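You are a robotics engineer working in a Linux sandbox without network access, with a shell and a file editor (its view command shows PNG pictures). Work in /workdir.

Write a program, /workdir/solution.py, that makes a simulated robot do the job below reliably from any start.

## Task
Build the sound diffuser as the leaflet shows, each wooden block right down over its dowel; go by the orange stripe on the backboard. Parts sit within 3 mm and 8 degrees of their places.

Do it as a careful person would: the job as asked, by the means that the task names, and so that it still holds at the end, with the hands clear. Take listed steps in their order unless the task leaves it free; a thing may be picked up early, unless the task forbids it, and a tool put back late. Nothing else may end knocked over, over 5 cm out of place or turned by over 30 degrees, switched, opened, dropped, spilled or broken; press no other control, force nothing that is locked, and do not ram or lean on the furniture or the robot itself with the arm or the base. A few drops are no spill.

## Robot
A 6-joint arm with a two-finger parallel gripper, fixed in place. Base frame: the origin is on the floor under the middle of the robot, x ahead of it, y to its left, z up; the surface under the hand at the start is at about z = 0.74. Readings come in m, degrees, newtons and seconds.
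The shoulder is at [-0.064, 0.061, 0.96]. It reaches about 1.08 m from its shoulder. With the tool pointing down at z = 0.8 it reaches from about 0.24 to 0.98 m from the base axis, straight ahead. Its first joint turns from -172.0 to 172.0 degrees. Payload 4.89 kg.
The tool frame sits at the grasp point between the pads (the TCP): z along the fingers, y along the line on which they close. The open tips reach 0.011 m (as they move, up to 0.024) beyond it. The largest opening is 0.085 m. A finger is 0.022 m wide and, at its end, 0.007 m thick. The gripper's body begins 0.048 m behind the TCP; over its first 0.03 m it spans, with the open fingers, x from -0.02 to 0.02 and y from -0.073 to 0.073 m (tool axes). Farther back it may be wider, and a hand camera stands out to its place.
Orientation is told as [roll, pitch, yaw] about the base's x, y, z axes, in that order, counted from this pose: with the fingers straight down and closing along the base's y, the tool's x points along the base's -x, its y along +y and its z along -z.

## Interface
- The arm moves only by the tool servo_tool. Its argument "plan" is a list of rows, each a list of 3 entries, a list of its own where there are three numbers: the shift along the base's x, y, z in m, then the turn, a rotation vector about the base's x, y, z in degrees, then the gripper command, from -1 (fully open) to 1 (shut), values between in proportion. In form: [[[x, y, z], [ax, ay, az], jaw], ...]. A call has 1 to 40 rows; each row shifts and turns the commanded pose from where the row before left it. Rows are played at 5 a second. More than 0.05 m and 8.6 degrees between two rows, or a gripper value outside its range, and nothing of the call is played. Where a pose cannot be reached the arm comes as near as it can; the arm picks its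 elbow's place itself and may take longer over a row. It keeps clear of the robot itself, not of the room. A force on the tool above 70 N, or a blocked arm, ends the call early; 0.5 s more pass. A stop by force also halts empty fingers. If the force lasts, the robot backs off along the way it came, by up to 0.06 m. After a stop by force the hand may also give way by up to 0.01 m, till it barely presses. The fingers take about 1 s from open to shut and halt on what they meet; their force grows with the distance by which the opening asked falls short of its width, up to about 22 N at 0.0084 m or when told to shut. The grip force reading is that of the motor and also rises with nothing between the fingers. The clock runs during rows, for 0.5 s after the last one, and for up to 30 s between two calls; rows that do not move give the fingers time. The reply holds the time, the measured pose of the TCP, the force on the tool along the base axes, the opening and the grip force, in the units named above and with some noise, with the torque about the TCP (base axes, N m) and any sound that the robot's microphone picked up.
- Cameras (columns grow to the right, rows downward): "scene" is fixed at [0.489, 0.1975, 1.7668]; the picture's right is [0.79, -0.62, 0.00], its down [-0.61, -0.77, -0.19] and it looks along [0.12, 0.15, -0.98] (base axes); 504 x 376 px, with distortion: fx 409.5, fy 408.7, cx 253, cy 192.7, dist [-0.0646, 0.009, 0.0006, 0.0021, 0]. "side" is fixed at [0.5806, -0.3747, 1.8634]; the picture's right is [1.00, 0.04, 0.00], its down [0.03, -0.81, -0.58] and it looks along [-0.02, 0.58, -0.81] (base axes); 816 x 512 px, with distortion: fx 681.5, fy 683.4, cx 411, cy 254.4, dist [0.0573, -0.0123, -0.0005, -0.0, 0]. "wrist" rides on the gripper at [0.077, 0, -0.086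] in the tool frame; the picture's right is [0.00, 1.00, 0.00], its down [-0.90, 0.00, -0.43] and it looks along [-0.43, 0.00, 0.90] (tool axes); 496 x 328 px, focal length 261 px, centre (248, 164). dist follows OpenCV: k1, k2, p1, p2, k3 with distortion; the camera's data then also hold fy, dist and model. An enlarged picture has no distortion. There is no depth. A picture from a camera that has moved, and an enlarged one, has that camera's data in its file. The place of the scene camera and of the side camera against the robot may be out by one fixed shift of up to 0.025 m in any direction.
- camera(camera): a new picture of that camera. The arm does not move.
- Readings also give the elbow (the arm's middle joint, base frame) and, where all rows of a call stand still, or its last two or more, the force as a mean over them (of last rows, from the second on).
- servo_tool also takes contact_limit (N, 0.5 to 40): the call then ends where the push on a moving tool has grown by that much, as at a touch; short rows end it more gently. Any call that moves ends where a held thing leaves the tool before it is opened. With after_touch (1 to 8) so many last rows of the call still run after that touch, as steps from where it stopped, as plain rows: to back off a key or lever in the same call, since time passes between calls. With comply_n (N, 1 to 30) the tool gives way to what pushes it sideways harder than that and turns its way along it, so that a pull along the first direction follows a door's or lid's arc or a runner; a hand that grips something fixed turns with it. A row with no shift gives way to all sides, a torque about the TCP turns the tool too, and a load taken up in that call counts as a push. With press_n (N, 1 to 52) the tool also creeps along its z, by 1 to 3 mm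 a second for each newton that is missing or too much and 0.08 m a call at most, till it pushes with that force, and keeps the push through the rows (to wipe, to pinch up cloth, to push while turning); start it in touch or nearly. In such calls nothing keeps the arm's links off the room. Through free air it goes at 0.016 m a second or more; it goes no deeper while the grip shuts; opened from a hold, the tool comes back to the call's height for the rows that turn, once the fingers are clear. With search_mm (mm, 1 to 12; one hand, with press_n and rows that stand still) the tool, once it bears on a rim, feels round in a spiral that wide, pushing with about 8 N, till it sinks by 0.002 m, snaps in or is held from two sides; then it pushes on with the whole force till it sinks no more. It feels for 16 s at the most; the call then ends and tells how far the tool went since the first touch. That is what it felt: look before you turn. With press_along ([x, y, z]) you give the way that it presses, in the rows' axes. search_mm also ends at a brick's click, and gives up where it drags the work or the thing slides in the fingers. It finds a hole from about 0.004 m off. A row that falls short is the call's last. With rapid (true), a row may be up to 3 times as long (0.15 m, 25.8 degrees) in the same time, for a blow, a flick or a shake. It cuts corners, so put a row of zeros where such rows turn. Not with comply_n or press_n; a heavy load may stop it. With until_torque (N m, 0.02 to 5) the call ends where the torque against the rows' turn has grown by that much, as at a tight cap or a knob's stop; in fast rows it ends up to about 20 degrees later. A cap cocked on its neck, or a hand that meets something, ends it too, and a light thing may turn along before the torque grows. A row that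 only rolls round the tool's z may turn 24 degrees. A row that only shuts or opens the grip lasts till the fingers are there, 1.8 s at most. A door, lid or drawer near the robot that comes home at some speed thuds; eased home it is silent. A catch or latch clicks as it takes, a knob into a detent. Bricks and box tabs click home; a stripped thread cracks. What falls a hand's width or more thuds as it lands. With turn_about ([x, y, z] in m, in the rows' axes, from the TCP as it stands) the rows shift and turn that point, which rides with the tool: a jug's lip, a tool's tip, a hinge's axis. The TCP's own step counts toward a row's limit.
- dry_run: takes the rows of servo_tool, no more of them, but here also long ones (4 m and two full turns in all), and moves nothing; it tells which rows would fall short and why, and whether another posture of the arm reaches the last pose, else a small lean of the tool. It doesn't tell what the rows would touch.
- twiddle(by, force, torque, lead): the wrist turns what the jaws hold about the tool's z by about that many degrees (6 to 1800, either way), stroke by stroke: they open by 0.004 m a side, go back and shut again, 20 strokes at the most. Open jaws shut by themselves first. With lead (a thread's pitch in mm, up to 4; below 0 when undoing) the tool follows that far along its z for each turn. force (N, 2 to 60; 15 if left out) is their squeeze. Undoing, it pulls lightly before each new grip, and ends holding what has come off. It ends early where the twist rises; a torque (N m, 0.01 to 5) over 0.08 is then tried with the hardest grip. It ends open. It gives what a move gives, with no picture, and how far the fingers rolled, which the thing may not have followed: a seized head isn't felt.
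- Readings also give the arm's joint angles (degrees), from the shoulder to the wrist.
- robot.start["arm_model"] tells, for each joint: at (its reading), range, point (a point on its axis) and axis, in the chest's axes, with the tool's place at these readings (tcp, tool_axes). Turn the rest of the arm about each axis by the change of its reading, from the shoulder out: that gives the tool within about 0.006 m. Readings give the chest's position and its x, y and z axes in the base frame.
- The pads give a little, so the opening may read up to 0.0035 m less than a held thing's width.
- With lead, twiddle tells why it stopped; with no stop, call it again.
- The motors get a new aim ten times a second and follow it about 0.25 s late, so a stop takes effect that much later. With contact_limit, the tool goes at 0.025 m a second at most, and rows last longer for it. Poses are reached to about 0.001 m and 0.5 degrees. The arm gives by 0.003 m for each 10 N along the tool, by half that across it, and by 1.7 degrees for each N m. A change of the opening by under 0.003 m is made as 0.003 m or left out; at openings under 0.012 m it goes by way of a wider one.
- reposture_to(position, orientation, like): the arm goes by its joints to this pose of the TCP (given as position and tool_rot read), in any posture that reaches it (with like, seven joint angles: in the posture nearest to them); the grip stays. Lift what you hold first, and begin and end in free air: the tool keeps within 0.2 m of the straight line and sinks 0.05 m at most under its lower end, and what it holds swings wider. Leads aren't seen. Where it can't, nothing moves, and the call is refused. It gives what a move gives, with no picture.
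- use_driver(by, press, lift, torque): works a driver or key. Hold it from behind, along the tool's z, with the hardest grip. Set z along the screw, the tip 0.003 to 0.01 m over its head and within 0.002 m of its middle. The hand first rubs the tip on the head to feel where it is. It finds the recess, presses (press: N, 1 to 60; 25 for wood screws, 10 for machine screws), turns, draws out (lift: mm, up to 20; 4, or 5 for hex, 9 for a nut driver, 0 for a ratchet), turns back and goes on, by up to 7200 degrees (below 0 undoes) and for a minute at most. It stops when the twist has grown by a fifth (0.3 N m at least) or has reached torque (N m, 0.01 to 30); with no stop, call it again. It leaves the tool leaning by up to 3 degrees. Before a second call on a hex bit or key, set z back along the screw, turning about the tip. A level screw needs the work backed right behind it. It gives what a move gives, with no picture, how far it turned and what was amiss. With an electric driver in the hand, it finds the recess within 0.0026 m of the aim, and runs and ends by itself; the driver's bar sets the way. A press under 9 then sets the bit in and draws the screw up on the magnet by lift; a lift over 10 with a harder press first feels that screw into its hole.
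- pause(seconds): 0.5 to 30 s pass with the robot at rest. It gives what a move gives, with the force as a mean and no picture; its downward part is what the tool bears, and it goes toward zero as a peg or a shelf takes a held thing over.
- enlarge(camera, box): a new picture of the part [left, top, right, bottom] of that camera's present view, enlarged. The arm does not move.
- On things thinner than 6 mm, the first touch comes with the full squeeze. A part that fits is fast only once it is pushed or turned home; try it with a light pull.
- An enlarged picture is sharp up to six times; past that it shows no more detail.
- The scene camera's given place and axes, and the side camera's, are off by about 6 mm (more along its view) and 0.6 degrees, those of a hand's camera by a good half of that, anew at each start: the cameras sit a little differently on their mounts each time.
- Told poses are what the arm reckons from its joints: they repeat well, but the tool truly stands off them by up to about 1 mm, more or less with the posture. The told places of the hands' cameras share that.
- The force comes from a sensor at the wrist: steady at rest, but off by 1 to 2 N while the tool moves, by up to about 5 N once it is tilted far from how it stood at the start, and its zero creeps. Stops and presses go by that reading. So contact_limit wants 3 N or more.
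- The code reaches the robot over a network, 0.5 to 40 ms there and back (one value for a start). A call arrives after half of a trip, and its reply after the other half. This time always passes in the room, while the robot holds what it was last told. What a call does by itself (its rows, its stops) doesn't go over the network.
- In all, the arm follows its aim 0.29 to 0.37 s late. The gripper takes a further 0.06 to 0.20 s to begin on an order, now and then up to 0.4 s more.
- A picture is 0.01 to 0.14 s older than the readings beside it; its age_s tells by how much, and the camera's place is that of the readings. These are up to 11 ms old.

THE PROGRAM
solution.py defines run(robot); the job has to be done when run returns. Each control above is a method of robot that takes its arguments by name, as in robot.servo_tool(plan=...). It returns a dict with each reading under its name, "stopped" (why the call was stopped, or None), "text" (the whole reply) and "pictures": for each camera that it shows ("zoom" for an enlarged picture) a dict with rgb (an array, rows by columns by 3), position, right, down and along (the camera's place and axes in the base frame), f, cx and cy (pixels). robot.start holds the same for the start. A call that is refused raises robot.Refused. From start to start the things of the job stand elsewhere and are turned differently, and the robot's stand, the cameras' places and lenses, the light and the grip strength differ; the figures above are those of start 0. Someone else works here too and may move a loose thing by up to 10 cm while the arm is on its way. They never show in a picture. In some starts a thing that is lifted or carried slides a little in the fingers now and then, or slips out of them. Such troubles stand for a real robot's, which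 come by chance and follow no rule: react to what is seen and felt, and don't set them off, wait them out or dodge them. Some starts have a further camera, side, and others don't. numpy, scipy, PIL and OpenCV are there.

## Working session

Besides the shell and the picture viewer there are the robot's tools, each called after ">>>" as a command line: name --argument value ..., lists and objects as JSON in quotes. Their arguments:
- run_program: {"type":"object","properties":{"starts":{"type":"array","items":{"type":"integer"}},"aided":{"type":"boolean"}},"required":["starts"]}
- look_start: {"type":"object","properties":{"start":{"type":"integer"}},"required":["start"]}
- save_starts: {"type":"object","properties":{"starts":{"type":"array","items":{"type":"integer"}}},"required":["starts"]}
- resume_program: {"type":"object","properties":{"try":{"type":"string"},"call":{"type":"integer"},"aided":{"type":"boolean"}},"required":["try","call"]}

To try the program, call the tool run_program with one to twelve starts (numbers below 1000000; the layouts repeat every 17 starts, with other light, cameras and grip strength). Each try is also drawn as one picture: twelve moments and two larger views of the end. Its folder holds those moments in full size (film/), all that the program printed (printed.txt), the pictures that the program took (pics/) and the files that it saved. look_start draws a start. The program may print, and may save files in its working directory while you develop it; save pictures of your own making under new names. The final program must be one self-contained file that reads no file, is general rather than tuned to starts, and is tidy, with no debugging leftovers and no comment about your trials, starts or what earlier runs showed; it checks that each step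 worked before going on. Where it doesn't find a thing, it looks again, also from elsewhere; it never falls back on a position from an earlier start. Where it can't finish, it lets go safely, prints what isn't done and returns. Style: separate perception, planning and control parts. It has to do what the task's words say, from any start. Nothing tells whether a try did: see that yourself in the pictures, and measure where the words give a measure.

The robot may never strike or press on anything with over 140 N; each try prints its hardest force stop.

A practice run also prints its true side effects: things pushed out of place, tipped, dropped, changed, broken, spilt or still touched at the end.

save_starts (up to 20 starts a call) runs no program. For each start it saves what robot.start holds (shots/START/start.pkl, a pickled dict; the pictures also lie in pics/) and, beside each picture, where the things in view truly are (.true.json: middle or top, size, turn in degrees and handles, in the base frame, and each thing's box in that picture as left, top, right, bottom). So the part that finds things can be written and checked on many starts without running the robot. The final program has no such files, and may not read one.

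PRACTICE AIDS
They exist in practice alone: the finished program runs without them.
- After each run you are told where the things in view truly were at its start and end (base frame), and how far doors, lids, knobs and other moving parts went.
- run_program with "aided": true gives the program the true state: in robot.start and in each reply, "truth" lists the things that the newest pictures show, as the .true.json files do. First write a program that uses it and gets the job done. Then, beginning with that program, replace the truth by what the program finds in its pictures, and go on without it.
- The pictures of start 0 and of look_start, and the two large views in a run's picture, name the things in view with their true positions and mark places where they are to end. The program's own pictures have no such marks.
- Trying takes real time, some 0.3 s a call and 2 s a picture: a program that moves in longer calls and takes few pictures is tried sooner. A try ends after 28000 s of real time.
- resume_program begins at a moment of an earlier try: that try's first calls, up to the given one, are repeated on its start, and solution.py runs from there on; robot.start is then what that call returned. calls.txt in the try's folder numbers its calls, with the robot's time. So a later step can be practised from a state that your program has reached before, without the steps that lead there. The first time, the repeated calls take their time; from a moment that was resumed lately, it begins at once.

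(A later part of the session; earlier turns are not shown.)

```bash
cd /workdir; cat src/f_eyes.py
```

```text
# ======================================================================================
# Perception: taking pictures and keeping the beliefs up to date
# ======================================================================================

BOARD_FOUND = 0.47  # merit


def tool_pose(reply):
    axes = Rotation.from_euler("xyz", reply["tool_rot"], degrees=True).as_matrix()
    return make_pose(reply["position"], axes @ FINGERS_DOWN)


class Eyes:
    """Takes pictures from where the arm stands and works them into the world."""

    def __init__(self, robot, hand, world):
        self.robot, self.hand, self.world = robot, hand, world
        self.rng = np.random.default_rng(0)
        self.lens = Picture(robot.start["pictures"]["wrist"]).moved(inverse(tool_pose(robot.start)))
        self.room_cameras = [name for name in robot.start["pictures"] if name != "wrist"]
        self.mount, self.cast = np.eye(4), (0.0, 0.0)

    def room_picture(self, camera):
        return Picture(self.robot.camera(camera=camera)["pictures"][camera])

    def zoom_box(self, points):
        size = self.lens.size
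        pixels = self.lens.moved(self.hand.pose).project(points)[0].clip(0, size)
        half = size / 2 * np.clip((np.ptp(pixels, axis=0) / size).max(), 0.25, 1.0)
        middle = np.clip((pixels.min(0) + pixels.max(0)) / 2, half, size - half)
        return [int(value) for value in np.r_[np.ceil(middle - half), np.floor(middle + half)]]

    def picture(self, box=None, held_hides=True):
        """A picture of the wrist camera, enlarged round a box if one is given."""
        if box is None:
            shot = self.robot.camera(camera="wrist")["pictures"]["wrist"]
        else:
            shot = self.robot.enlarge(camera="wrist", box=self.zoom_box(box.corners()))["pictures"]["zoom"]
        near = [part.grown(0.0005) for part in finger_boxes(round(self.hand.opening, 3))]
        if held_hides and self.world.held:
            near.append(self.world.held.box.grown(0.002))
        picture = Picture(shot, [part.moved(self.hand.pose) for part in near], self.cast)
        picture.pose = picture.pose @ self.mount
        return picture

    def guess_board(self, picture):
        """A first pose of the backboard from any one picture, or None."""
        pose, merit = spot_board(picture, self.rng)
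        return pose if merit > 0.25 else None

    def calibrate(self, pictures):
        """Finds the backboard in each picture, and from that the camera's mount and cast."""
        fits = []
        for picture in pictures:
            pose, merit = search_board([picture], {}, self.world.board, 0.02, 4, self.rng, False)
            DEBUG("calib", merit)
            if merit > BOARD_FOUND:
                fits.append((picture, pose))
        if len(fits) < len(pictures) - 2:
            return False
        mount, board, miss = fit_mount(*zip(*fits))
        DEBUG("mount", mount, board, miss)
        if miss > 0.6:
            return False
        self.mount, self.world.board = self.mount @ mount, board
        self.cast = colour_cast(pictures, board)
        return True

    def update_board(self, pictures, spread=0.0):
        """Follows the backboard, searching within a spread if it has moved. Tells if it shows."""
        world = self.world
        screens = [block.box for block in world.loose]
        pose, merit = track_board(pictures, world.seated, world.board, screens=screens)
        for reach, swing in ((0.012, 6.0), (0.13, 45.0), (0.13, 180.0)):
            if merit < BOARD_FOUND and reach <= spread:
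                pose, merit = search_board(pictures[:4], world.seated, world.board, reach, swing, self.rng)
        DEBUG("board", pose, merit)
        if merit >= BOARD_FOUND:
            world.board = pose
        return merit >= BOARD_FOUND

    def update_held(self):
        """Measures how the block sits in the fingers. Tells if it shows there."""
        world, to_tool = self.world, inverse(self.hand.pose)
        picture = self.picture(world.held.box.grown(0.012).moved(self.hand.pose), held_hides=False)
        screens = [box.moved(to_tool) for box in world.screens()]
        held, merit = fit_held(world.held, picture.moved(to_tool), screens)
        DEBUG("held", held, merit, picture.moved(to_tool), screens)
        if merit > UNLIKELY:
            world.held = held
        return merit > UNLIKELY

    def update_block(self, block):
        """Measures one loose block from close by. Tells if it is still there."""
        pictures, screens = [self.picture(block.box.grown(0.015))], self.world.screens(but=block)
        found, merit = track_block(block, pictures, screens, stiffness=(0.5,) * 6)
        DEBUG("block", block, found, merit)
        if merit < LIKELY:
            self.forget(block)
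            return False
        block.pose = levelled(found.pose)
        self.find_hole(block, pictures)
        return True

    def forget(self, block):
        self.world.loose.remove(block)
        self.world.vacated.append(block.pose)

    def find_hole(self, block, pictures):
        """Turns a block's frame so that its foot is the end with the hole, if the pictures tell."""
        evidence = hole_side(block, pictures, self.world.screens(but=block))
        if abs(evidence) > 5:
            block.hole_known = True
            if evidence < 0:
                block.pose = block.pose @ UPSIDE_DOWN

    def all_in_place(self, picture):
        """Whether each loose block that the picture should show is there."""
        for block in self.world.loose:
            if picture.shows(block.centre[None])[0]:
                screens = self.world.screens(but=block)
                merit, shown = rate_block(block, [picture], screens)
                if shown > 0.6 and merit < UNLIKELY and track_block(block, [picture], screens)[1] < LIKELY:
                    DEBUG("gone", block, merit, shown)
                    self.forget(block)
                    return False
        return True

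    def check_seated(self, cells, pictures):
        """Counts blocks that the pictures show to be off their seats as loose again."""
        world = self.world
        for cell in cells:
            seat, screens = world.seat(cell), world.screens(but=cell)
            found, merit = track_block(seat, pictures, screens, stiffness=(0.2,) * 6)
            shown = rate_block(seat, pictures, screens)[1]
            DEBUG("seated", cell, found, merit, shown)
            if shown > 0.5 and (merit < UNLIKELY or merit > LIKELY and not sits_well(found, seat)):
                del world.seated[cell]
                if merit > LIKELY:
                    world.loose.append(found)

    def take_stock(self, pictures):
        """Checks each known block against the pictures and looks for the missing ones."""
        world = self.world
        self.check_seated(list(world.seated), pictures)
        for block in list(world.loose):
            found, merit = track_block(block, pictures, world.screens(but=block))
            if merit > LIKELY:
                block.pose = found.pose
            else:
                world.loose.remove(block)
        if any(map(world.missing, KINDS)):
            world.loose += find_blocks(pictures, world, self.rng)
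        for block in world.loose:
            block.pose = levelled(track_block(block, pictures, world.screens(but=block))[0].pose)
            self.find_hole(block, pictures)
```

```bash
cd /workdir; cat src/e_blocks.py src/h_control.py
```

```text
# ======================================================================================
# Perception: the blocks
# ======================================================================================

SURE, LIKELY, UNLIKELY = 0.60, 0.42, 0.25  # merits of a fit
ON_ITS_SIDE = turn([90.0, 0.0, 0.0])
UPSIDE_DOWN = make_pose(axes=turn([0.0, 180.0, 0.0]))
BETWEEN_PADS = (1e-3, 2.0, 1e-3, 2.0, 1e-3, 2.0)


def showing(pictures, point):
    return [picture for picture in pictures if picture.contains(picture.project(point)[0], -10)]


def rate_block(block, pictures, screens):
    """The merit of a block's pose, and how many full views of it the pictures add up to."""
    matcher = Matcher(block_model(block.kind, 0.006), showing(pictures, block.centre), screens)
    edges, colour, shown = (float(value[0]) for value in matcher.rate(block.pose[None], 0.0012))
    return edges * (0.15 + 0.85 * colour), shown


def track_block(block, pictures, screens, stiffness=(0.05,) * 6):
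    """The block drawn onto the pictures, with its merit."""
    pose = refine(block_model(block.kind, 0.004), block.pose, showing(pictures, block.centre),
                  screens, stiffness=stiffness)
    found = Block(block.kind, pose)
    merit, shown = rate_block(found, pictures, screens)
    return found, merit * min(1.0, shown / 0.3)


def levelled(pose):
    """A block that nearly rests on a face does rest on it."""
    upright = max(np.r_[pose[:3, :3].T, -pose[:3, :3].T], key=lambda axis: axis[2])
    lean = angle_between(upright, UP)
    return nudged(pose, 0.0, unit(np.cross(upright, UP)) * lean) if lean < 3.5 else pose


def hole_side(block, pictures, screens):
    """Above 0 where the pictures have the hole at the block's foot, below 0 where at its head."""
    ring = np.array([level_direction(angle) for angle in range(0, 360, 30)])
    spots = np.concatenate([ring * HOLE_RADIUS * 0.6, ring * HOLE_RADIUS * 2.2])
    evidence = 0.0
    for picture, end in itertools.product(pictures, (-1, 1)):
        points = carry(block.pose, spots + end * UP * HEIGHT[block.kind] / 2)
        facing = end * block.pose[:3, 2] @ unit(picture.position - points[0])
        size = 2 * HOLE_RADIUS * picture.scale_at(points[0]) * facing
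        if facing > 0.3 and size > 2.5 and picture.shows(points, screens).all():
            light = lookup(picture.brightness(), picture.project(points)[0])
            darker = np.median(light[len(ring):]) - np.percentile(light[:len(ring)], 35)
            DEBUG("hole", block, end, facing, size, darker)
            evidence -= end * min(size, 12.0) * np.clip((darker - 0.22) / 0.12, -1, 3)
    return evidence


def resting_poses(kind, seed, floors, count, rng):
    """Poses round a seed in which a block stands or lies flat on one of the floors."""
    poses = np.repeat(make_pose(seed)[None], count, 0)
    lying = np.arange(count) % 2 == 1
    poses[lying, :3, :3] = ON_ITS_SIDE
    poses[:, :3, :3] = turn(rng.uniform(0, 180, (count, 1)) * UP) @ poses[:, :3, :3]
    poses[:, :2, 3] += rng.normal(0, 0.010, (count, 2))
    poses[:, 2, 3] = rng.choice(floors, count) + np.where(lying, SIDE, HEIGHT[kind]) / 2
    return poses


def tumbled_poses(seed, count, rng):
    poses = np.repeat(make_pose(seed)[None], count, 0)
    poses[:, :3, :3] = Rotation.from_quat(rng.normal(size=(count, 4))).as_matrix()
    poses[:, :3, 3] += rng.normal(0, 0.008, (count, 3))
    return poses


def fit_block(kind, seed, pictures, screens, floors, rng):
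    """The best block of a kind round a seed, with its merit: first at rest, then in any pose."""
    nearest = sorted(showing(pictures, seed), key=lambda picture: -picture.scale_at(seed))
    matcher = Matcher(block_model(kind, 0.02), nearest[:5], screens)
    resting = matcher.search(resting_poses(kind, seed, floors, 1200, rng), np.array([1, 1, 0, 0, 0, 2000]),
                             (0.005, 0.004, 0.003, 0.002, 0.0015), rng, 300, 30)
    best = track_block(Block(kind, resting[0]), pictures, screens)
    for poses in (resting, tumbled_poses(seed, 2500, rng)):
        if 0.12 < best[1] < SURE:
            pose = matcher.search(poses, np.array([1, 1, 1, 2000, 2000, 2000]),
                                  (0.005, 0.005, 0.004, 0.004, 0.003, 0.002, 0.0015), rng, 500, 40)[0]
            pose = pose if pose[2, 2] > 0 else pose @ UPSIDE_DOWN
            best = max(best, track_block(Block(kind, pose), pictures, screens), key=lambda fit: fit[1])
    return best


class Votes:
    """For points of space: how far the pictures agree on a block's colour there."""

    def __init__(self, pictures, points, screens):
        self.points = points
        self.views = []
        for picture in pictures:
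            pixels, depth = picture.project(points)
            seen = picture.open_to_view(picture.depth_map(screens), pixels, depth)
            if seen.any():
                self.views.append((picture, seen, pixels[seen], picture.scale_at(points[seen].mean(0))))
        self.counts = sum(seen.astype(np.float32) for _, seen, _, _ in self.views)

    def cast(self, kind, explained):
        """The tally for a kind, leaving out what the explained boxes cover."""
        total = np.zeros(len(self.points), np.float32)
        for picture, seen, pixels, scale in self.views:
            likeness = picture.colour(kind).copy()
            if kind == "cream":  # the table top is much like it, but darker and yellower
                light = picture.brightness()
                lighter = np.clip((light - box_blurred(light, 0.11 * scale)) / 0.15, 0, 1)
                likeness = picture.colour("cream top") * lighter
            for box in explained:
                outline, depth = picture.project(box.grown(0.002).corners())
                if depth.min() > 0.05:
                    cv2.fillConvexPoly(likeness, cv2.convexHull(outline.astype(np.int32)), 0)
            blob = box_blurred(likeness, 0.026 * scale) - 0.7 * box_blurred(likeness, 0.11 * scale)
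            total[seen] += lookup(blob, pixels)
        return total / (self.counts + 1.0)


def could_rest(block, world, others):
    """Whether a block could be there: borne by something, and not inside anything."""
    solid = [box for box in world.obstacles() + others if box is not world.leaflet and box is not world.mat]
    lowest = block.box.corners()[:, 2].min()
    gap = gaps(block.pose[None], block.box.half[None], solid).min()
    return gap > -0.006 and (gap < 0.004 or lowest < world.mat_z + 0.004)


def find_blocks(pictures, world, rng):
    """Looks round the backboard for the blocks that are not accounted for."""
    grid = level_grid(world.board[:3, 3] * [1, 1, 0], 0.6, 0.008).reshape(-1, 3)
    levels = world.mat_z + np.array([0.004, 0.018, 0.035, 0.055, 0.08, 0.11])
    points = np.concatenate([grid + UP * level for level in levels])
    votes = Votes(pictures, points, world.screens())
    found = []
    for kind in reversed(KINDS):
        wanted, fits, tally = world.missing(kind), [], None
        tried = np.zeros(len(points), bool)
        for _ in range(wanted + 14):
            if sum(merit > SURE for _, merit in fits) >= wanted:
                break
            new = [block.box for block in found + [block for block, _ in fits]]
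            if tally is None:
                tally = votes.cast(kind, world.block_boxes() + new)
            best = np.argmax(np.where(tried, -1, tally))
            if tally[best] < 0.08:
                break
            tried |= np.linalg.norm((points - points[best]) * [1, 1, 0.6], axis=1) < 0.024
            screens = world.screens() + new
            block, merit = fit_block(kind, points[best], pictures, screens, (world.mat_z, world.table_z), rng)
            DEBUG("seed", kind, points[best], tally[best], block, merit)
            phantom = merit < SURE and any(distance(block.pose, pose) < 0.015 for pose in world.vacated)
            if merit > LIKELY and not phantom and could_rest(block, world, new):
                fits.append((block, merit))
                tally = None
        found += [block for block, _ in sorted(fits, key=lambda fit: -fit[1])[:wanted]]
    return found


def between_pads(pose):
    """A held block's pose with only the freedoms that the pads leave: x, z and the pitch."""
    pitch = np.degrees(np.arctan2(-pose[0, 2], -pose[2, 2]))
    return make_pose(pose[:3, 3] * [1, 0, 1], turn([0, pitch, 0]) @ FINGERS_DOWN)


def slid_poses(pose):
    """Where a held block may have got to by sliding and swinging between the pads."""
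    pads = UP * (tip_reach(SIDE) - 0.008)
    return np.array([make_pose(pads + swing @ (pose[:3, 3] - pads) + [x, 0.0, z], swing @ pose[:3, :3])
                     for swing in turn(np.arange(-36.0, 37.0, 4.0)[:, None] * [0, 1, 0])
                     for x in np.arange(-0.012, 0.0121, 0.002) for z in np.arange(-0.004, 0.0161, 0.002)])


def fit_held(held, picture, screens):
    """The block in the fingers and its merit; everything is told in the tool frame.

    In the hand's shade its colour counts little, and the greater a change, the better it has to fit.
    """
    model = block_model(held.kind, 0.004)
    matcher = Matcher(model, [picture], screens)

    def merits(poses, tolerance):
        edges, colour, shown = matcher.rate(poses, tolerance)
        shift = np.linalg.norm(poses[:, :3, 3] - held.centre, axis=1)
        swing = np.linalg.norm(poses[:, :3, 2] - held.pose[:3, 2], axis=1)
        return edges * np.minimum(1.0, 0.7 + colour) * np.minimum(1.0, shown / 0.3) - 4.0 * shift - 0.15 * swing

    def fitted(pose, windows):
        pose = refine(model, between_pads(pose), [picture], screens, windows, BETWEEN_PADS)
        return Block(held.kind, pose), float(merits(pose[None], 0.0008)[0])

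    fits = [fitted(held.pose, windows) for windows in (NARROW_WINDOWS, WIDE_WINDOWS)]
    if max(merit for _, merit in fits) < 0.8:
        seeds = slid_poses(between_pads(held.pose))
        fits += [fitted(pose, WIDE_WINDOWS[2:]) for pose in seeds[np.argsort(-merits(seeds, 0.0015))[:8]]]
    return max(fits, key=lambda fit: fit[1])


def misfit(block, seat):
    """How far a block is from a seat: sideways, upward, in its turn and in its tilt."""
    own = inverse(seat.pose) @ block.pose
    return (float(np.hypot(*own[:2, 3])), float(own[2, 3]),
            abs(wrap(heading(own[:3, 0]), 90.0)), angle_between(own[:3, 2], UP))


def sits_well(block, seat):
    aside, up, turned, tilted = misfit(block, seat)
    return aside < 0.0025 and abs(up) < 0.003 and turned < 4.5 and tilted < 5.0
def DEBUG(*a): pass


# ======================================================================================
# Control
# ======================================================================================

ARM_GIVE = 0.0003  # for each newton


class Setback(Exception):
    """Something is not as believed; the robot has to look again."""


class Hand:
    """Moves the tool and the fingers, and keeps the last readings."""

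    def __init__(self, robot):
        self.robot = robot
        self._note(robot.start)
        self.jaw = 1.0 - 2.0 * min(self.opening / FULL_OPENING, 1.0)

    def _note(self, reply):
        self.pose = tool_pose(reply)
        self.opening = reply["width"]
        self.force = np.array(reply["contact_force"])
        self.stopped = reply["stopped"]

    def _play(self, rows, **options):
        self._note(self.robot.servo_tool(plan=rows, **options))

    def _rows(self, count, shift=np.zeros(3), rotation=np.zeros(3)):
        return [[(shift / count).tolist(), (rotation / count).tolist(), self.jaw]] * count

    @property
    def height(self):
        return self.pose[2, 3]

    @property
    def grips_block(self):
        return self.jaw > 0.9 and abs(self.opening - SIDE) < 0.004

    def follow(self, waypoints, step, **options):
        """Moves through the waypoints. Tells whether the tool got to the last one."""
        rows, last = [], self.pose
        for pose in waypoints:
            shift, rotation = pose[:3, 3] - last[:3, 3], turn_vector(pose[:3, :3] @ last[:3, :3].T)
            count = int(max(np.linalg.norm(shift) / step, np.linalg.norm(rotation) / 8.0)) + 1
            rows += self._rows(count, shift, rotation)
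            last = pose
        rows += self._rows(2)
        for first in range(0, len(rows), 40):
            self._play(rows[first:first + 40], **options)
            if self.stopped:
                return False
        DEBUG("residual", (self.pose - last)[:3, 3] * 1000, turn_vector(self.pose[:3, :3] @ last[:3, :3].T), options)
        return is_near(self.pose, last, 0.005, 3.0)

    def move(self, waypoints, step=0.03):
        """Moves through free air; any stop is a setback."""
        if not self.follow(waypoints, step):
            lost = self.jaw > 0.9 and not self.grips_block
            raise Setback("the block has left the fingers" if lost else "the arm didn't get where it should")

    def feel(self, waypoints, limit, step=0.002):
        """Moves slowly and stops at a touch. Tells whether the tool got to the last waypoint."""
        return self.follow(waypoints, step, contact_limit=limit)

    def press_down(self, force):
        """Presses for a moment, then takes most of the load off again."""
        self._play(self._rows(8), press_n=force, press_along=[0.0, 0.0, -1.0])
        self._play(self._rows(2, UP * ARM_GIVE * max(self.force[2] - 2.0, 0.0)) + self._rows(2))

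    def set_opening(self, opening):
        jaw = 1.0 - 2.0 * opening / FULL_OPENING
        if abs(jaw - self.jaw) > 0.01:
            self.jaw = jaw
            self._play(self._rows(4))
```

```bash
cd /workdir; cat src/g_planning.py
```

```text
# ======================================================================================
# Planning: the arm's reach and its ways
# ======================================================================================

HEADROOM = 0.018  # over the tallest block, while the hand travels
MOST_LEAN = 53.0  # of the tool


class Kinematics:
    """The arm's wrist for given tool poses, in the posture that it starts in."""

    def __init__(self, start):
        model, chest = start["arm_model"], np.array(start["chest position"])
        points, axes = np.array(model["point"]) + chest, np.array(model["axis"])
        tcp = np.array(model["tcp"]) + chest
        self.shoulder = np.r_[points[0, :2], points[1, 2]]
        self.flange = (tcp - points[5]) @ axes[6]
        hub = tcp - self.flange * axes[6]
        self.offset = (hub - self.shoulder) @ axes[1]
        self.wrist = np.linalg.norm(hub - points[5])
        self.span = sum(np.linalg.norm(np.cross(points[a] - points[b], axes[1])) for a, b in ((3, 1), (4, 3)))
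        self.most_roll = model["range"][6][1] - 8.0

    def _wrists(self, poses):
        """Where the last two axes meet, the first joint's angle, and the two axes before the last."""
        hub = poses[:, :3, 3] - self.flange * poses[:, :3, 2]
        x, y = (hub - self.shoulder)[:, :2].T
        swing = np.arctan2(y, x) - np.arcsin(np.clip(self.offset / np.hypot(x, y), -1, 1))
        across = np.stack([-np.sin(swing), np.cos(swing), 0 * swing], 1)
        return hub, np.degrees(swing), across, unit(np.cross(poses[:, :3, 2], across))

    def joints(self, poses):
        """The first and the last joint's angle, and how much further the arm could stretch."""
        hub, swing, across, forward = self._wrists(poses)
        stretch = np.linalg.norm(hub - self.wrist * forward - self.offset * across - self.shoulder, axis=1)
        x, z = poses[:, :3, 0], poses[:, :3, 2]
        roll = np.degrees(np.arctan2((np.cross(x, forward) * z).sum(1), -(x * forward).sum(1)))
        return swing, roll, self.span - stretch

    def reaches(self, poses):
        _, roll, spare = self.joints(poses)
        return bool((spare > 0.012).all() and (spare < 0.55).all() and (np.abs(roll) < self.most_roll).all())

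    def wrist_boxes(self, poses):
        """Poses and half sizes of the housings behind the gripper."""
        hub, _, across, forward = self._wrists(poses)
        near, far = np.repeat(np.eye(4)[None, None], 2, 0).repeat(len(poses), 1)
        near[:, :3, :3] = np.stack([forward, np.cross(poses[:, :3, 2], forward), poses[:, :3, 2]], 2)
        near[:, :3, 3] = hub
        far[:, :3, :3] = np.stack([forward, across, np.cross(forward, across)], 2)
        far[:, :3, 3] = hub - self.wrist * forward - 0.06 * across
        halves = np.repeat([[0.055, 0.055, 0.07], [0.055, 0.125, 0.055]], len(poses), 0)
        return np.concatenate([near, far]), halves

    def between(self, start, goal, count):
        """Poses on the way to a goal, on which the last joint stays within its range."""
        ends = []
        for pose, swing, roll, _ in zip((start, goal), *self.joints(np.array([start, goal]))):
            lean = unit(np.cross(-UP, pose[:3, 2])) * angle_between(-UP, pose[:3, 2])
            yaw = heading(-turn(-lean) @ pose[:3, 0])
            ends.append(np.r_[pose[:3, 3], lean, swing - roll + wrap(yaw - swing + roll)])
        return [make_pose(row[:3], turn(row[3:6]) @ tool_axes(row[6]))
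                for row in np.linspace(*ends, count + 1)[1:]]


def swept(poses, boxes):
    """Poses and half sizes of boxes that ride with each of the poses."""
    own = np.array([box.pose for box in boxes])
    return (poses[:, None] @ own).reshape(-1, 4, 4), np.tile([box.half for box in boxes], (len(poses), 1))


class Navigator:
    """Plans where the hand may be and how it gets there."""

    def __init__(self, kinematics, world):
        self.kinematics, self.world = kinematics, world

    @property
    def ceiling(self):
        if self.world.board is None:
            return TABLE_Z + 0.2
        tops = [block.box.corners()[:, 2].max() for block in self.world.loose]
        return max(tops + [self.world.board[2, 3] + max(HEIGHT.values())]) + HEADROOM

    def raised(self, pose, held=None, way=UP):
        """The pose taken up along a way till the hand and its block are over everything."""
        boxes = hand_boxes(SIDE)[:2] + hand_boxes(FULL_OPENING)[4:] + ([held.box] if held else [])
        poses, halves = swept(pose[None], boxes)
        lowest = (poses[:, 2, 3] - (np.abs(poses[:, 2, :3]) * halves).sum(1)).min()
        return shifted(pose, way * max(0.0, self.ceiling - lowest) / way[2])

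    def column(self, pose, held=None, way=UP):
        """Poses from one up to the height of travel."""
        rise = self.raised(pose, held, way)[:3, 3] - pose[:3, 3]
        return np.array([shifted(pose, rise * share ** 1.5) for share in np.linspace(0, 1, 8)])

    def room(self, poses, opening, obstacles):
        """The least gap between hand or wrist and the obstacles."""
        hand = gaps(*swept(poses, hand_boxes(opening)), obstacles).min()
        return min(hand, gaps(*self.kinematics.wrist_boxes(poses[[0, -1]]), obstacles).min() - 0.005)

    def is_free(self, pose):
        """Whether the arm can be at a pose at the height of travel."""
        leaflet, held = self.world.leaflet, self.world.held
        if not self.kinematics.reaches(pose[None]):
            return False
        boxes = hand_boxes(SIDE if held else FULL_OPENING) + ([held.box] if held else [])
        return leaflet is None or min(gaps(*swept(pose[None], boxes), [leaflet]).min(),
                                      gaps(*self.kinematics.wrist_boxes(pose[None]), [leaflet]).min()) > 0.008

    def route(self, start, goal):
        """Waypoints between two poses at the height of travel, drawn in where they must be."""
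        waypoints = []
        for pose in self.kinematics.between(start, goal, 14)[:-1]:
            pose = self.raised(pose, self.world.held)
            inward = unit((self.kinematics.shoulder - pose[:3, 3]) * [1, 1, 0])
            choices = (shifted(pose, inward * pull) for pull in np.arange(0.0, 0.2, 0.01))
            waypoints.append(next(filter(self.is_free, choices), pose))
        return waypoints + [goal]

    def lowered(self, waypoints):
        """Waypoints at the height of travel, let down as far as leaves the headroom all round."""
        boxes, obstacles = hand_boxes(SIDE) + [self.world.held.box], self.world.obstacles()

        def roomy(pose):
            return min(gaps(*swept(pose[None], boxes), obstacles).min(),
                       gaps(*self.kinematics.wrist_boxes(pose[None]), obstacles).min()) > HEADROOM

        sinks = [max(itertools.takewhile(lambda sink: roomy(shifted(pose, -UP * sink)), np.arange(0.0, 0.13, 0.006)),
                     default=0.0) for pose in waypoints]
        return [shifted(pose, -UP * min(sinks[max(k - 2, 0):k + 3])) for k, pose in enumerate(waypoints)]

    def azimuth(self, point):
        return heading(point - self.kinematics.shoulder)

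    def view(self, point, reach, yaw, pitch=0.0, roll=0.0):
        """A pose from which the camera has a point in sight; it leans outward if it must."""
        tangent = level_direction(self.azimuth(point) - 90)
        for lean in (0, 5, 10, 15, 20, 30, 40, -10, -20):
            axes = turn(tangent * lean) @ tool_axes(yaw, pitch, roll)
            pose = make_pose(point - axes @ (CAMERA_PLACE + CAMERA_SIGHT * reach), axes)
            pose = self.raised(pose, self.world.held)
            if self.is_free(pose):
                return pose
        return None

    def views(self, wishes):
        return [pose for pose in (self.view(*wish) for wish in wishes) if pose is not None]

    def calibration_views(self):
        """The backboard from all round, from near and far, and at both sides of the picture."""
        point = self.world.board[:3, 3]
        ahead = self.azimuth(point)
        return self.views(
            (point + level_direction(ahead + yaw + 90) * aside, reach, ahead + yaw, pitch, roll)
            for aside, reach, yaw, pitch, roll in (
                (0.0, 0.29, -85, 10, 0), (0.0, 0.22, -40, 5, 0), (0.0, 0.28, 0, -15, -15),
                (-0.19, 0.34, 0, 10, 0), (0.19, 0.34, 0, 10, 0), (0.0, 0.28, 0, 28, 18),
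                (0.0, 0.22, 45, 5, 0), (0.0, 0.29, 90, 10, 0), (-0.17, 0.31, 90, 10, 0)))

    def board_views(self):
        """From straight above each quarter of the backboard."""
        board = self.world.board
        corners = [(-0.045, -0.045, 0.03), (-0.045, 0.045, 0.03), (0.045, 0.045, 0.03), (0.045, -0.045, 0.03)]
        return self.views((point, 0.31, self.azimuth(board[:3, 3]), 12) for point in carry(board, corners))

    def end_views(self, block):
        """Slanting views of either end of a block that lies on its side."""
        along = heading(block.pose[:3, 2])
        return self.views((block.centre, 0.28, along + end + yaw, pitch, roll)
                          for yaw, pitch, roll in ((0, -25, 0), (90, 10, 35), (-90, 10, -35)) for end in (0, 180))

    def survey_views(self, wide):
        """Rows of views along the mat; wide ones take in more of the table."""
        mat = self.world.mat
        along = mat.pose[:3, np.argmax(mat.half)]
        ahead = np.cross(UP, along)
        ahead *= np.sign(ahead @ (mat.pose[:3, 3] - self.kinematics.shoulder))
        length = max(mat.half.max(), 0.3) + (0.08 if wide else -0.04)
        stops = np.linspace(-length, length, 6 if wide else 5)
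        rows = ((0.10, -25), (-0.08, 25), (-0.26, 0)) if wide else ((0.05, 0), (-0.12, 0))
        return self.views((mat.pose[:3, 3] + along * stop + ahead * depth, 0.37, heading(ahead) + yaw, 8)
                          for k, (depth, yaw) in enumerate(rows) for stop in stops[::(-1) ** k])

    def leaflet_views(self):
        """Looks beyond the backboard and then to either side of that."""
        point = self.world.board[:3, 3]
        ahead = self.azimuth(point)
        return self.views((point + level_direction(ahead + side) * 0.24 + UP * 0.04, reach, ahead + side, pitch)
                          for reach, pitch in ((0.36, -25), (0.45, -10))
                          for side in (0, 30, -30, 60, -60, 95, -95))

    def search_views(self):
        """Overlooks all the table in front of the robot."""
        foot = np.r_[self.kinematics.shoulder[:2], TABLE_Z]
        return self.views((foot + level_direction(azimuth) * radius, 0.5, azimuth)
                          for radius in (0.7, 0.45) for azimuth in (0, 30, 60, -30, -60))


# ======================================================================================
# Planning: grasps and placements
# ======================================================================================

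OPENINGS = (0.056, 0.046)  # for taking a block: the roomy one, and for tight places
RELEASE_OPENING = 0.046
PAD_LENGTH = 0.017  # of the pads, on the block
MOST_SEATING_PITCH = 38.0
STAND_COST, LAY_COST = 30.0, 60.0  # of putting a block down again, against seating it


@dataclass
class Grasp:
    block: Block
    held: Block  # the same block in the tool frame
    tool: np.ndarray
    cost: float
    opening: float = OPENINGS[0]

    @property
    def way(self):
        """The steepest way up on which the pads stay beside the block."""
        closing = self.tool[:3, 1]
        return unit(UP - closing * closing[2])


@dataclass
class Placement:
    block: Block  # where it is to be
    cell: tuple  # None where it is only put down
    cost: float

    def tool(self, held):
        return self.block.pose @ inverse(held.pose)


def holds(kind):
    """Ways to hold a block: its pose in the tool frame, and what that costs."""
    top = HEIGHT[kind] / 2
    for pitch in np.arange(-172.5, 180.1, 7.5):
        if 70 < abs(pitch) < 110:
            spots = [(0.009 * np.sign(pitch), 0.0, 0.0)]
        else:
            end = 1 if abs(pitch) < 90 else -1
            spots = [(aside, end * (top - depth), 150 * abs(aside) + cost)
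                     for aside in (0.0, -0.004, 0.004) for depth, cost in ((0.009, 0), (0.007, 0.5), (0.012, 0.7))]
        axes = tool_axes(0.0, pitch)
        for x, z, cost in spots:
            tcp = np.array([x, 0.0, z]) + axes[:, 2] * (PAD_LENGTH / 2 - tip_reach(SIDE))
            yield inverse(make_pose(tcp, axes)), cost + 0.12 * abs(pitch)


def shortfall(room, wanted):
    """Millimetres by which there is less room than wanted."""
    return max(0.0, wanted - room) * 1000


def cheapest(choices):
    return min((choice for choice in choices if np.isfinite(choice.cost)), key=lambda c: c.cost, default=None)


class Planner:
    """Chooses which block to take, how, and where it goes."""

    def __init__(self, navigator, world):
        self.navigator, self.world = navigator, world
        self.kinematics = navigator.kinematics

    def grasps(self, block):
        for held, cost in holds(block.kind):
            for quarter in range(4):
                tool = block.pose @ make_pose(axes=turn(UP * 90.0 * quarter)) @ inverse(held)
                lean = angle_between(tool[:3, 2], -UP)
                if lean < MOST_LEAN:
                    yield Grasp(block, Block(block.kind, held), tool, cost + 0.02 * lean)

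    def taking_cost(self, grasp, obstacles):
        """What taking the block costs beyond the hold; settles the grasp's opening."""
        navigator = self.navigator
        approach, lift = navigator.column(grasp.tool, way=grasp.way), navigator.column(grasp.tool, grasp.held)
        if not self.kinematics.reaches(np.concatenate([approach, lift])):
            return np.inf
        closed = navigator.room(lift, SIDE, obstacles)
        resting = np.minimum(gaps(*swept(lift[:1], [grasp.held.box]), obstacles), 0.0)
        if closed < 0.0008 or (gaps(*swept(lift[1:], [grasp.held.box]), obstacles) < resting - 0.002).any():
            return np.inf
        best = np.inf
        for extra, opening in enumerate(OPENINGS):
            room = min(closed, navigator.room(approach, opening, obstacles))
            own = navigator.room(approach, opening, [grasp.block.box])
            cost = 1.2 * extra + 0.5 * shortfall(room, 0.006) + 2 * shortfall(room, 0.0025)
            if room > 0.0008 and own > 0.002 and cost < best:
                best, grasp.opening = cost, opening
        return best

    def leaving_cost(self, block, held, obstacles, wanted):
        """What it costs to leave a held block at a pose."""
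        tool = block.pose @ inverse(held.pose)
        if angle_between(tool[:3, 2], -UP) > MOST_LEAN:
            return np.inf
        column = self.navigator.column(tool, held)
        if not self.kinematics.reaches(column):
            return np.inf
        room = min(self.navigator.room(column, RELEASE_OPENING, obstacles),
                   self.navigator.room(column[:1], SIDE, obstacles))
        if room < 0.0008:
            return np.inf
        _, roll, spare = self.kinematics.joints(column)
        return shortfall(room, wanted) + 0.05 * shortfall(spare.min(), 0.04) + 0.002 * abs(roll[0])

    def cell_is_clear(self, cell):
        seat = self.world.seat(cell)
        shaft = Box(shifted(seat.pose, UP * 0.06), seat.box.half + UP * 0.06)
        return not self.world.loose or gaps(shaft.pose[None], shaft.half[None],
                                            [block.box for block in self.world.loose]).min() > 0.0005

    def seating(self, held, cells):
        """The best of the cells for a held block, and which way round, or None."""
        if angle_between(held.pose[:3, 2], -UP) > MOST_SEATING_PITCH:
            return None
        choices = []
        for cell in filter(self.cell_is_clear, cells):
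            seat, obstacles = self.world.seat(cell), self.world.obstacles(but=cell)
            for quarter in range(4):
                block = Block(held.kind, seat.pose @ make_pose(axes=turn(UP * 90.0 * quarter)))
                camera = carry(block.pose @ inverse(held.pose), CAMERA_PLACE)
                outside = np.linalg.norm((camera - self.world.board[:3, 3])[:2])
                choices.append(Placement(block, cell, self.leaving_cost(block, held, obstacles, 0.004) + 2 * outside))
        return cheapest(choices)

    def free_spots(self, near, radius):
        """Roomy places on the mat, the best first."""
        mat = self.world.mat
        ticks = [np.arange(-half + radius, half - radius, 0.012) for half in mat.half[:2] - 0.008]
        spots = carry(mat.pose, [(x, y, mat.half[2]) for x in ticks[0] for y in ticks[1]])
        room = np.full(len(spots), 0.05 + radius)
        for box in self.world.screens():
            outside = np.abs(carry(inverse(box.pose), spots + UP * 0.012)) - box.half
            room = np.minimum(room, np.linalg.norm(np.maximum(outside, 0), axis=1))
        far = np.maximum(np.linalg.norm((spots - self.kinematics.shoulder)[:, :2], axis=1) - 0.75, 0)
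        worth = np.where(room > radius + 0.004, room - 0.2 * far - 0.03 * np.linalg.norm(spots - near, axis=1), -1)
        chosen = []
        while len(chosen) < 10 and worth.max() > -1:
            chosen.append(spots[np.argmax(worth)])
            worth[np.linalg.norm(spots - chosen[-1], axis=1) < 0.03] = -1
        return chosen

    def resting_place(self, held, near, axes, height, cost):
        """The best place on the mat for a held block that is turned by axes, or None."""
        obstacles, choices = self.world.obstacles(), []
        for rank, spot in enumerate(self.free_spots(near, np.hypot(*(np.abs(axes) @ held.box.half)[:2]))):
            for yaw in range(0, 360, 30):
                # A lying block is easiest to stand up where it lies across the arm.
                awkward = 2 * abs(axes[0, 2] * np.cos(np.radians(yaw)))
                pose = make_pose(spot + UP * height, turn(UP * (self.navigator.azimuth(spot) + yaw)) @ axes)
                block = Block(held.kind, pose)
                extra = self.leaving_cost(block, held, obstacles, 0.005) + 0.3 * rank + awkward
                choices.append(Placement(block, None, cost + extra))
            if min(choice.cost for choice in choices) < cost + 0.3 * rank + 1:
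                break
        return cheapest(choices)

    def setting_down(self, held, near):
        """A place on the mat for a held block: standing if it can, else lying. Or None."""
        for roll, cost in ((0.0, STAND_COST), (90.0, LAY_COST), (-90.0, LAY_COST)):
            axes = turn([0.0, roll, 0.0])
            if angle_between((axes @ held.pose[:3, :3].T)[:, 2], -UP) < MOST_LEAN:
                place = self.resting_place(held, near, axes, np.abs(axes[2]) @ held.box.half, cost)
                if place:
                    return place
        return None

    def letting_go(self, held, near):
        """A place on the mat for a block as it hangs in the upright hand, or None."""
        lowest = max(held.box.corners()[:, 2].max(), tip_reach(SIDE) + 0.002)
        return self.resting_place(held, near, FINGERS_DOWN @ held.pose[:3, :3], lowest - held.centre[2], LAY_COST)

    def placement(self, held, due, near):
        """Where a held block goes: onto a dowel if its kind is due and it can, else on the mat."""
        cells = self.world.open_cells(held.kind) if held.kind == due else []
        return self.seating(held, cells) or self.setting_down(held, near)

    def best_grasp(self, blocks, due):
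        """The cheapest grasp on one of the blocks with which it can also be put somewhere."""
        best, least, placements = None, np.inf, {}
        for grasp in sorted((grasp for block in blocks for grasp in self.grasps(block)), key=lambda g: g.cost):
            if grasp.cost >= least:
                break
            cost = grasp.cost + self.taking_cost(grasp, self.world.obstacles(but=grasp.block))
            if cost >= least:
                continue
            key = (id(grasp.block), grasp.held.pose.tobytes())
            if key not in placements:
                placements[key] = self.without(grasp.block).placement(grasp.held, due, grasp.block.centre)
            if placements[key] and cost + placements[key].cost < least:
                best, least = grasp, cost + placements[key].cost
        DEBUG("plan", best, least)
        return best

    def without(self, block):
        """A planner for the world in which a block has been taken up."""
        world = copy.copy(self.world)
        world.loose = [other for other in world.loose if other is not block]
        return Planner(Navigator(self.kinematics, world), world)

    def next_grasp(self, due):
        """On a block that lies on the backboard, else on one that is due, else on one in its way."""
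        world = self.world
        wanted = [block for block in world.loose if block.kind == due]
        strays = [block for block in world.loose
                  if (np.abs(carry(inverse(world.board), block.centre)[:2]) < SLAB_HIGH[0]).all()]

        def gap_to_wanted(block):
            return min((distance(block.pose, other.pose) for other in wanted), default=np.inf)

        neighbours = sorted((block for block in world.loose if block.kind != due and gap_to_wanted(block) < 0.12),
                            key=gap_to_wanted)
        for blocks in [strays, wanted] + [[block] for block in neighbours]:
            grasp = self.best_grasp(blocks, due) if blocks else None
            if grasp:
                return grasp
        return None

    def descent(self, placement):
        """Offsets from the seat to pass through, from over the neighbours down to the dowel.

        Beside a neighbour that has none opposite, the block keeps a little away from it.
        """
        world, (column, row) = self.world, placement.cell
        sides = {step: HEIGHT[world.seated[column + step[0], row + step[1]]]
                 for step in itertools.product((-1, 0, 1), repeat=2)
                 if (column + step[0], row + step[1]) in world.seated}
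        offsets = []
        for level in sorted(set(sides.values()), reverse=True):
            push = sum((np.array(step) for step, top in sides.items() if top >= level and 0 in step), np.zeros(2))
            offsets += [np.r_[-0.0008 * push, level + above] for above in (0.006, -0.003)]
        offsets.append(UP * (DOWEL_HEIGHT + 0.005))
        return [world.board[:3, :3] @ offset for offset in offsets]
```

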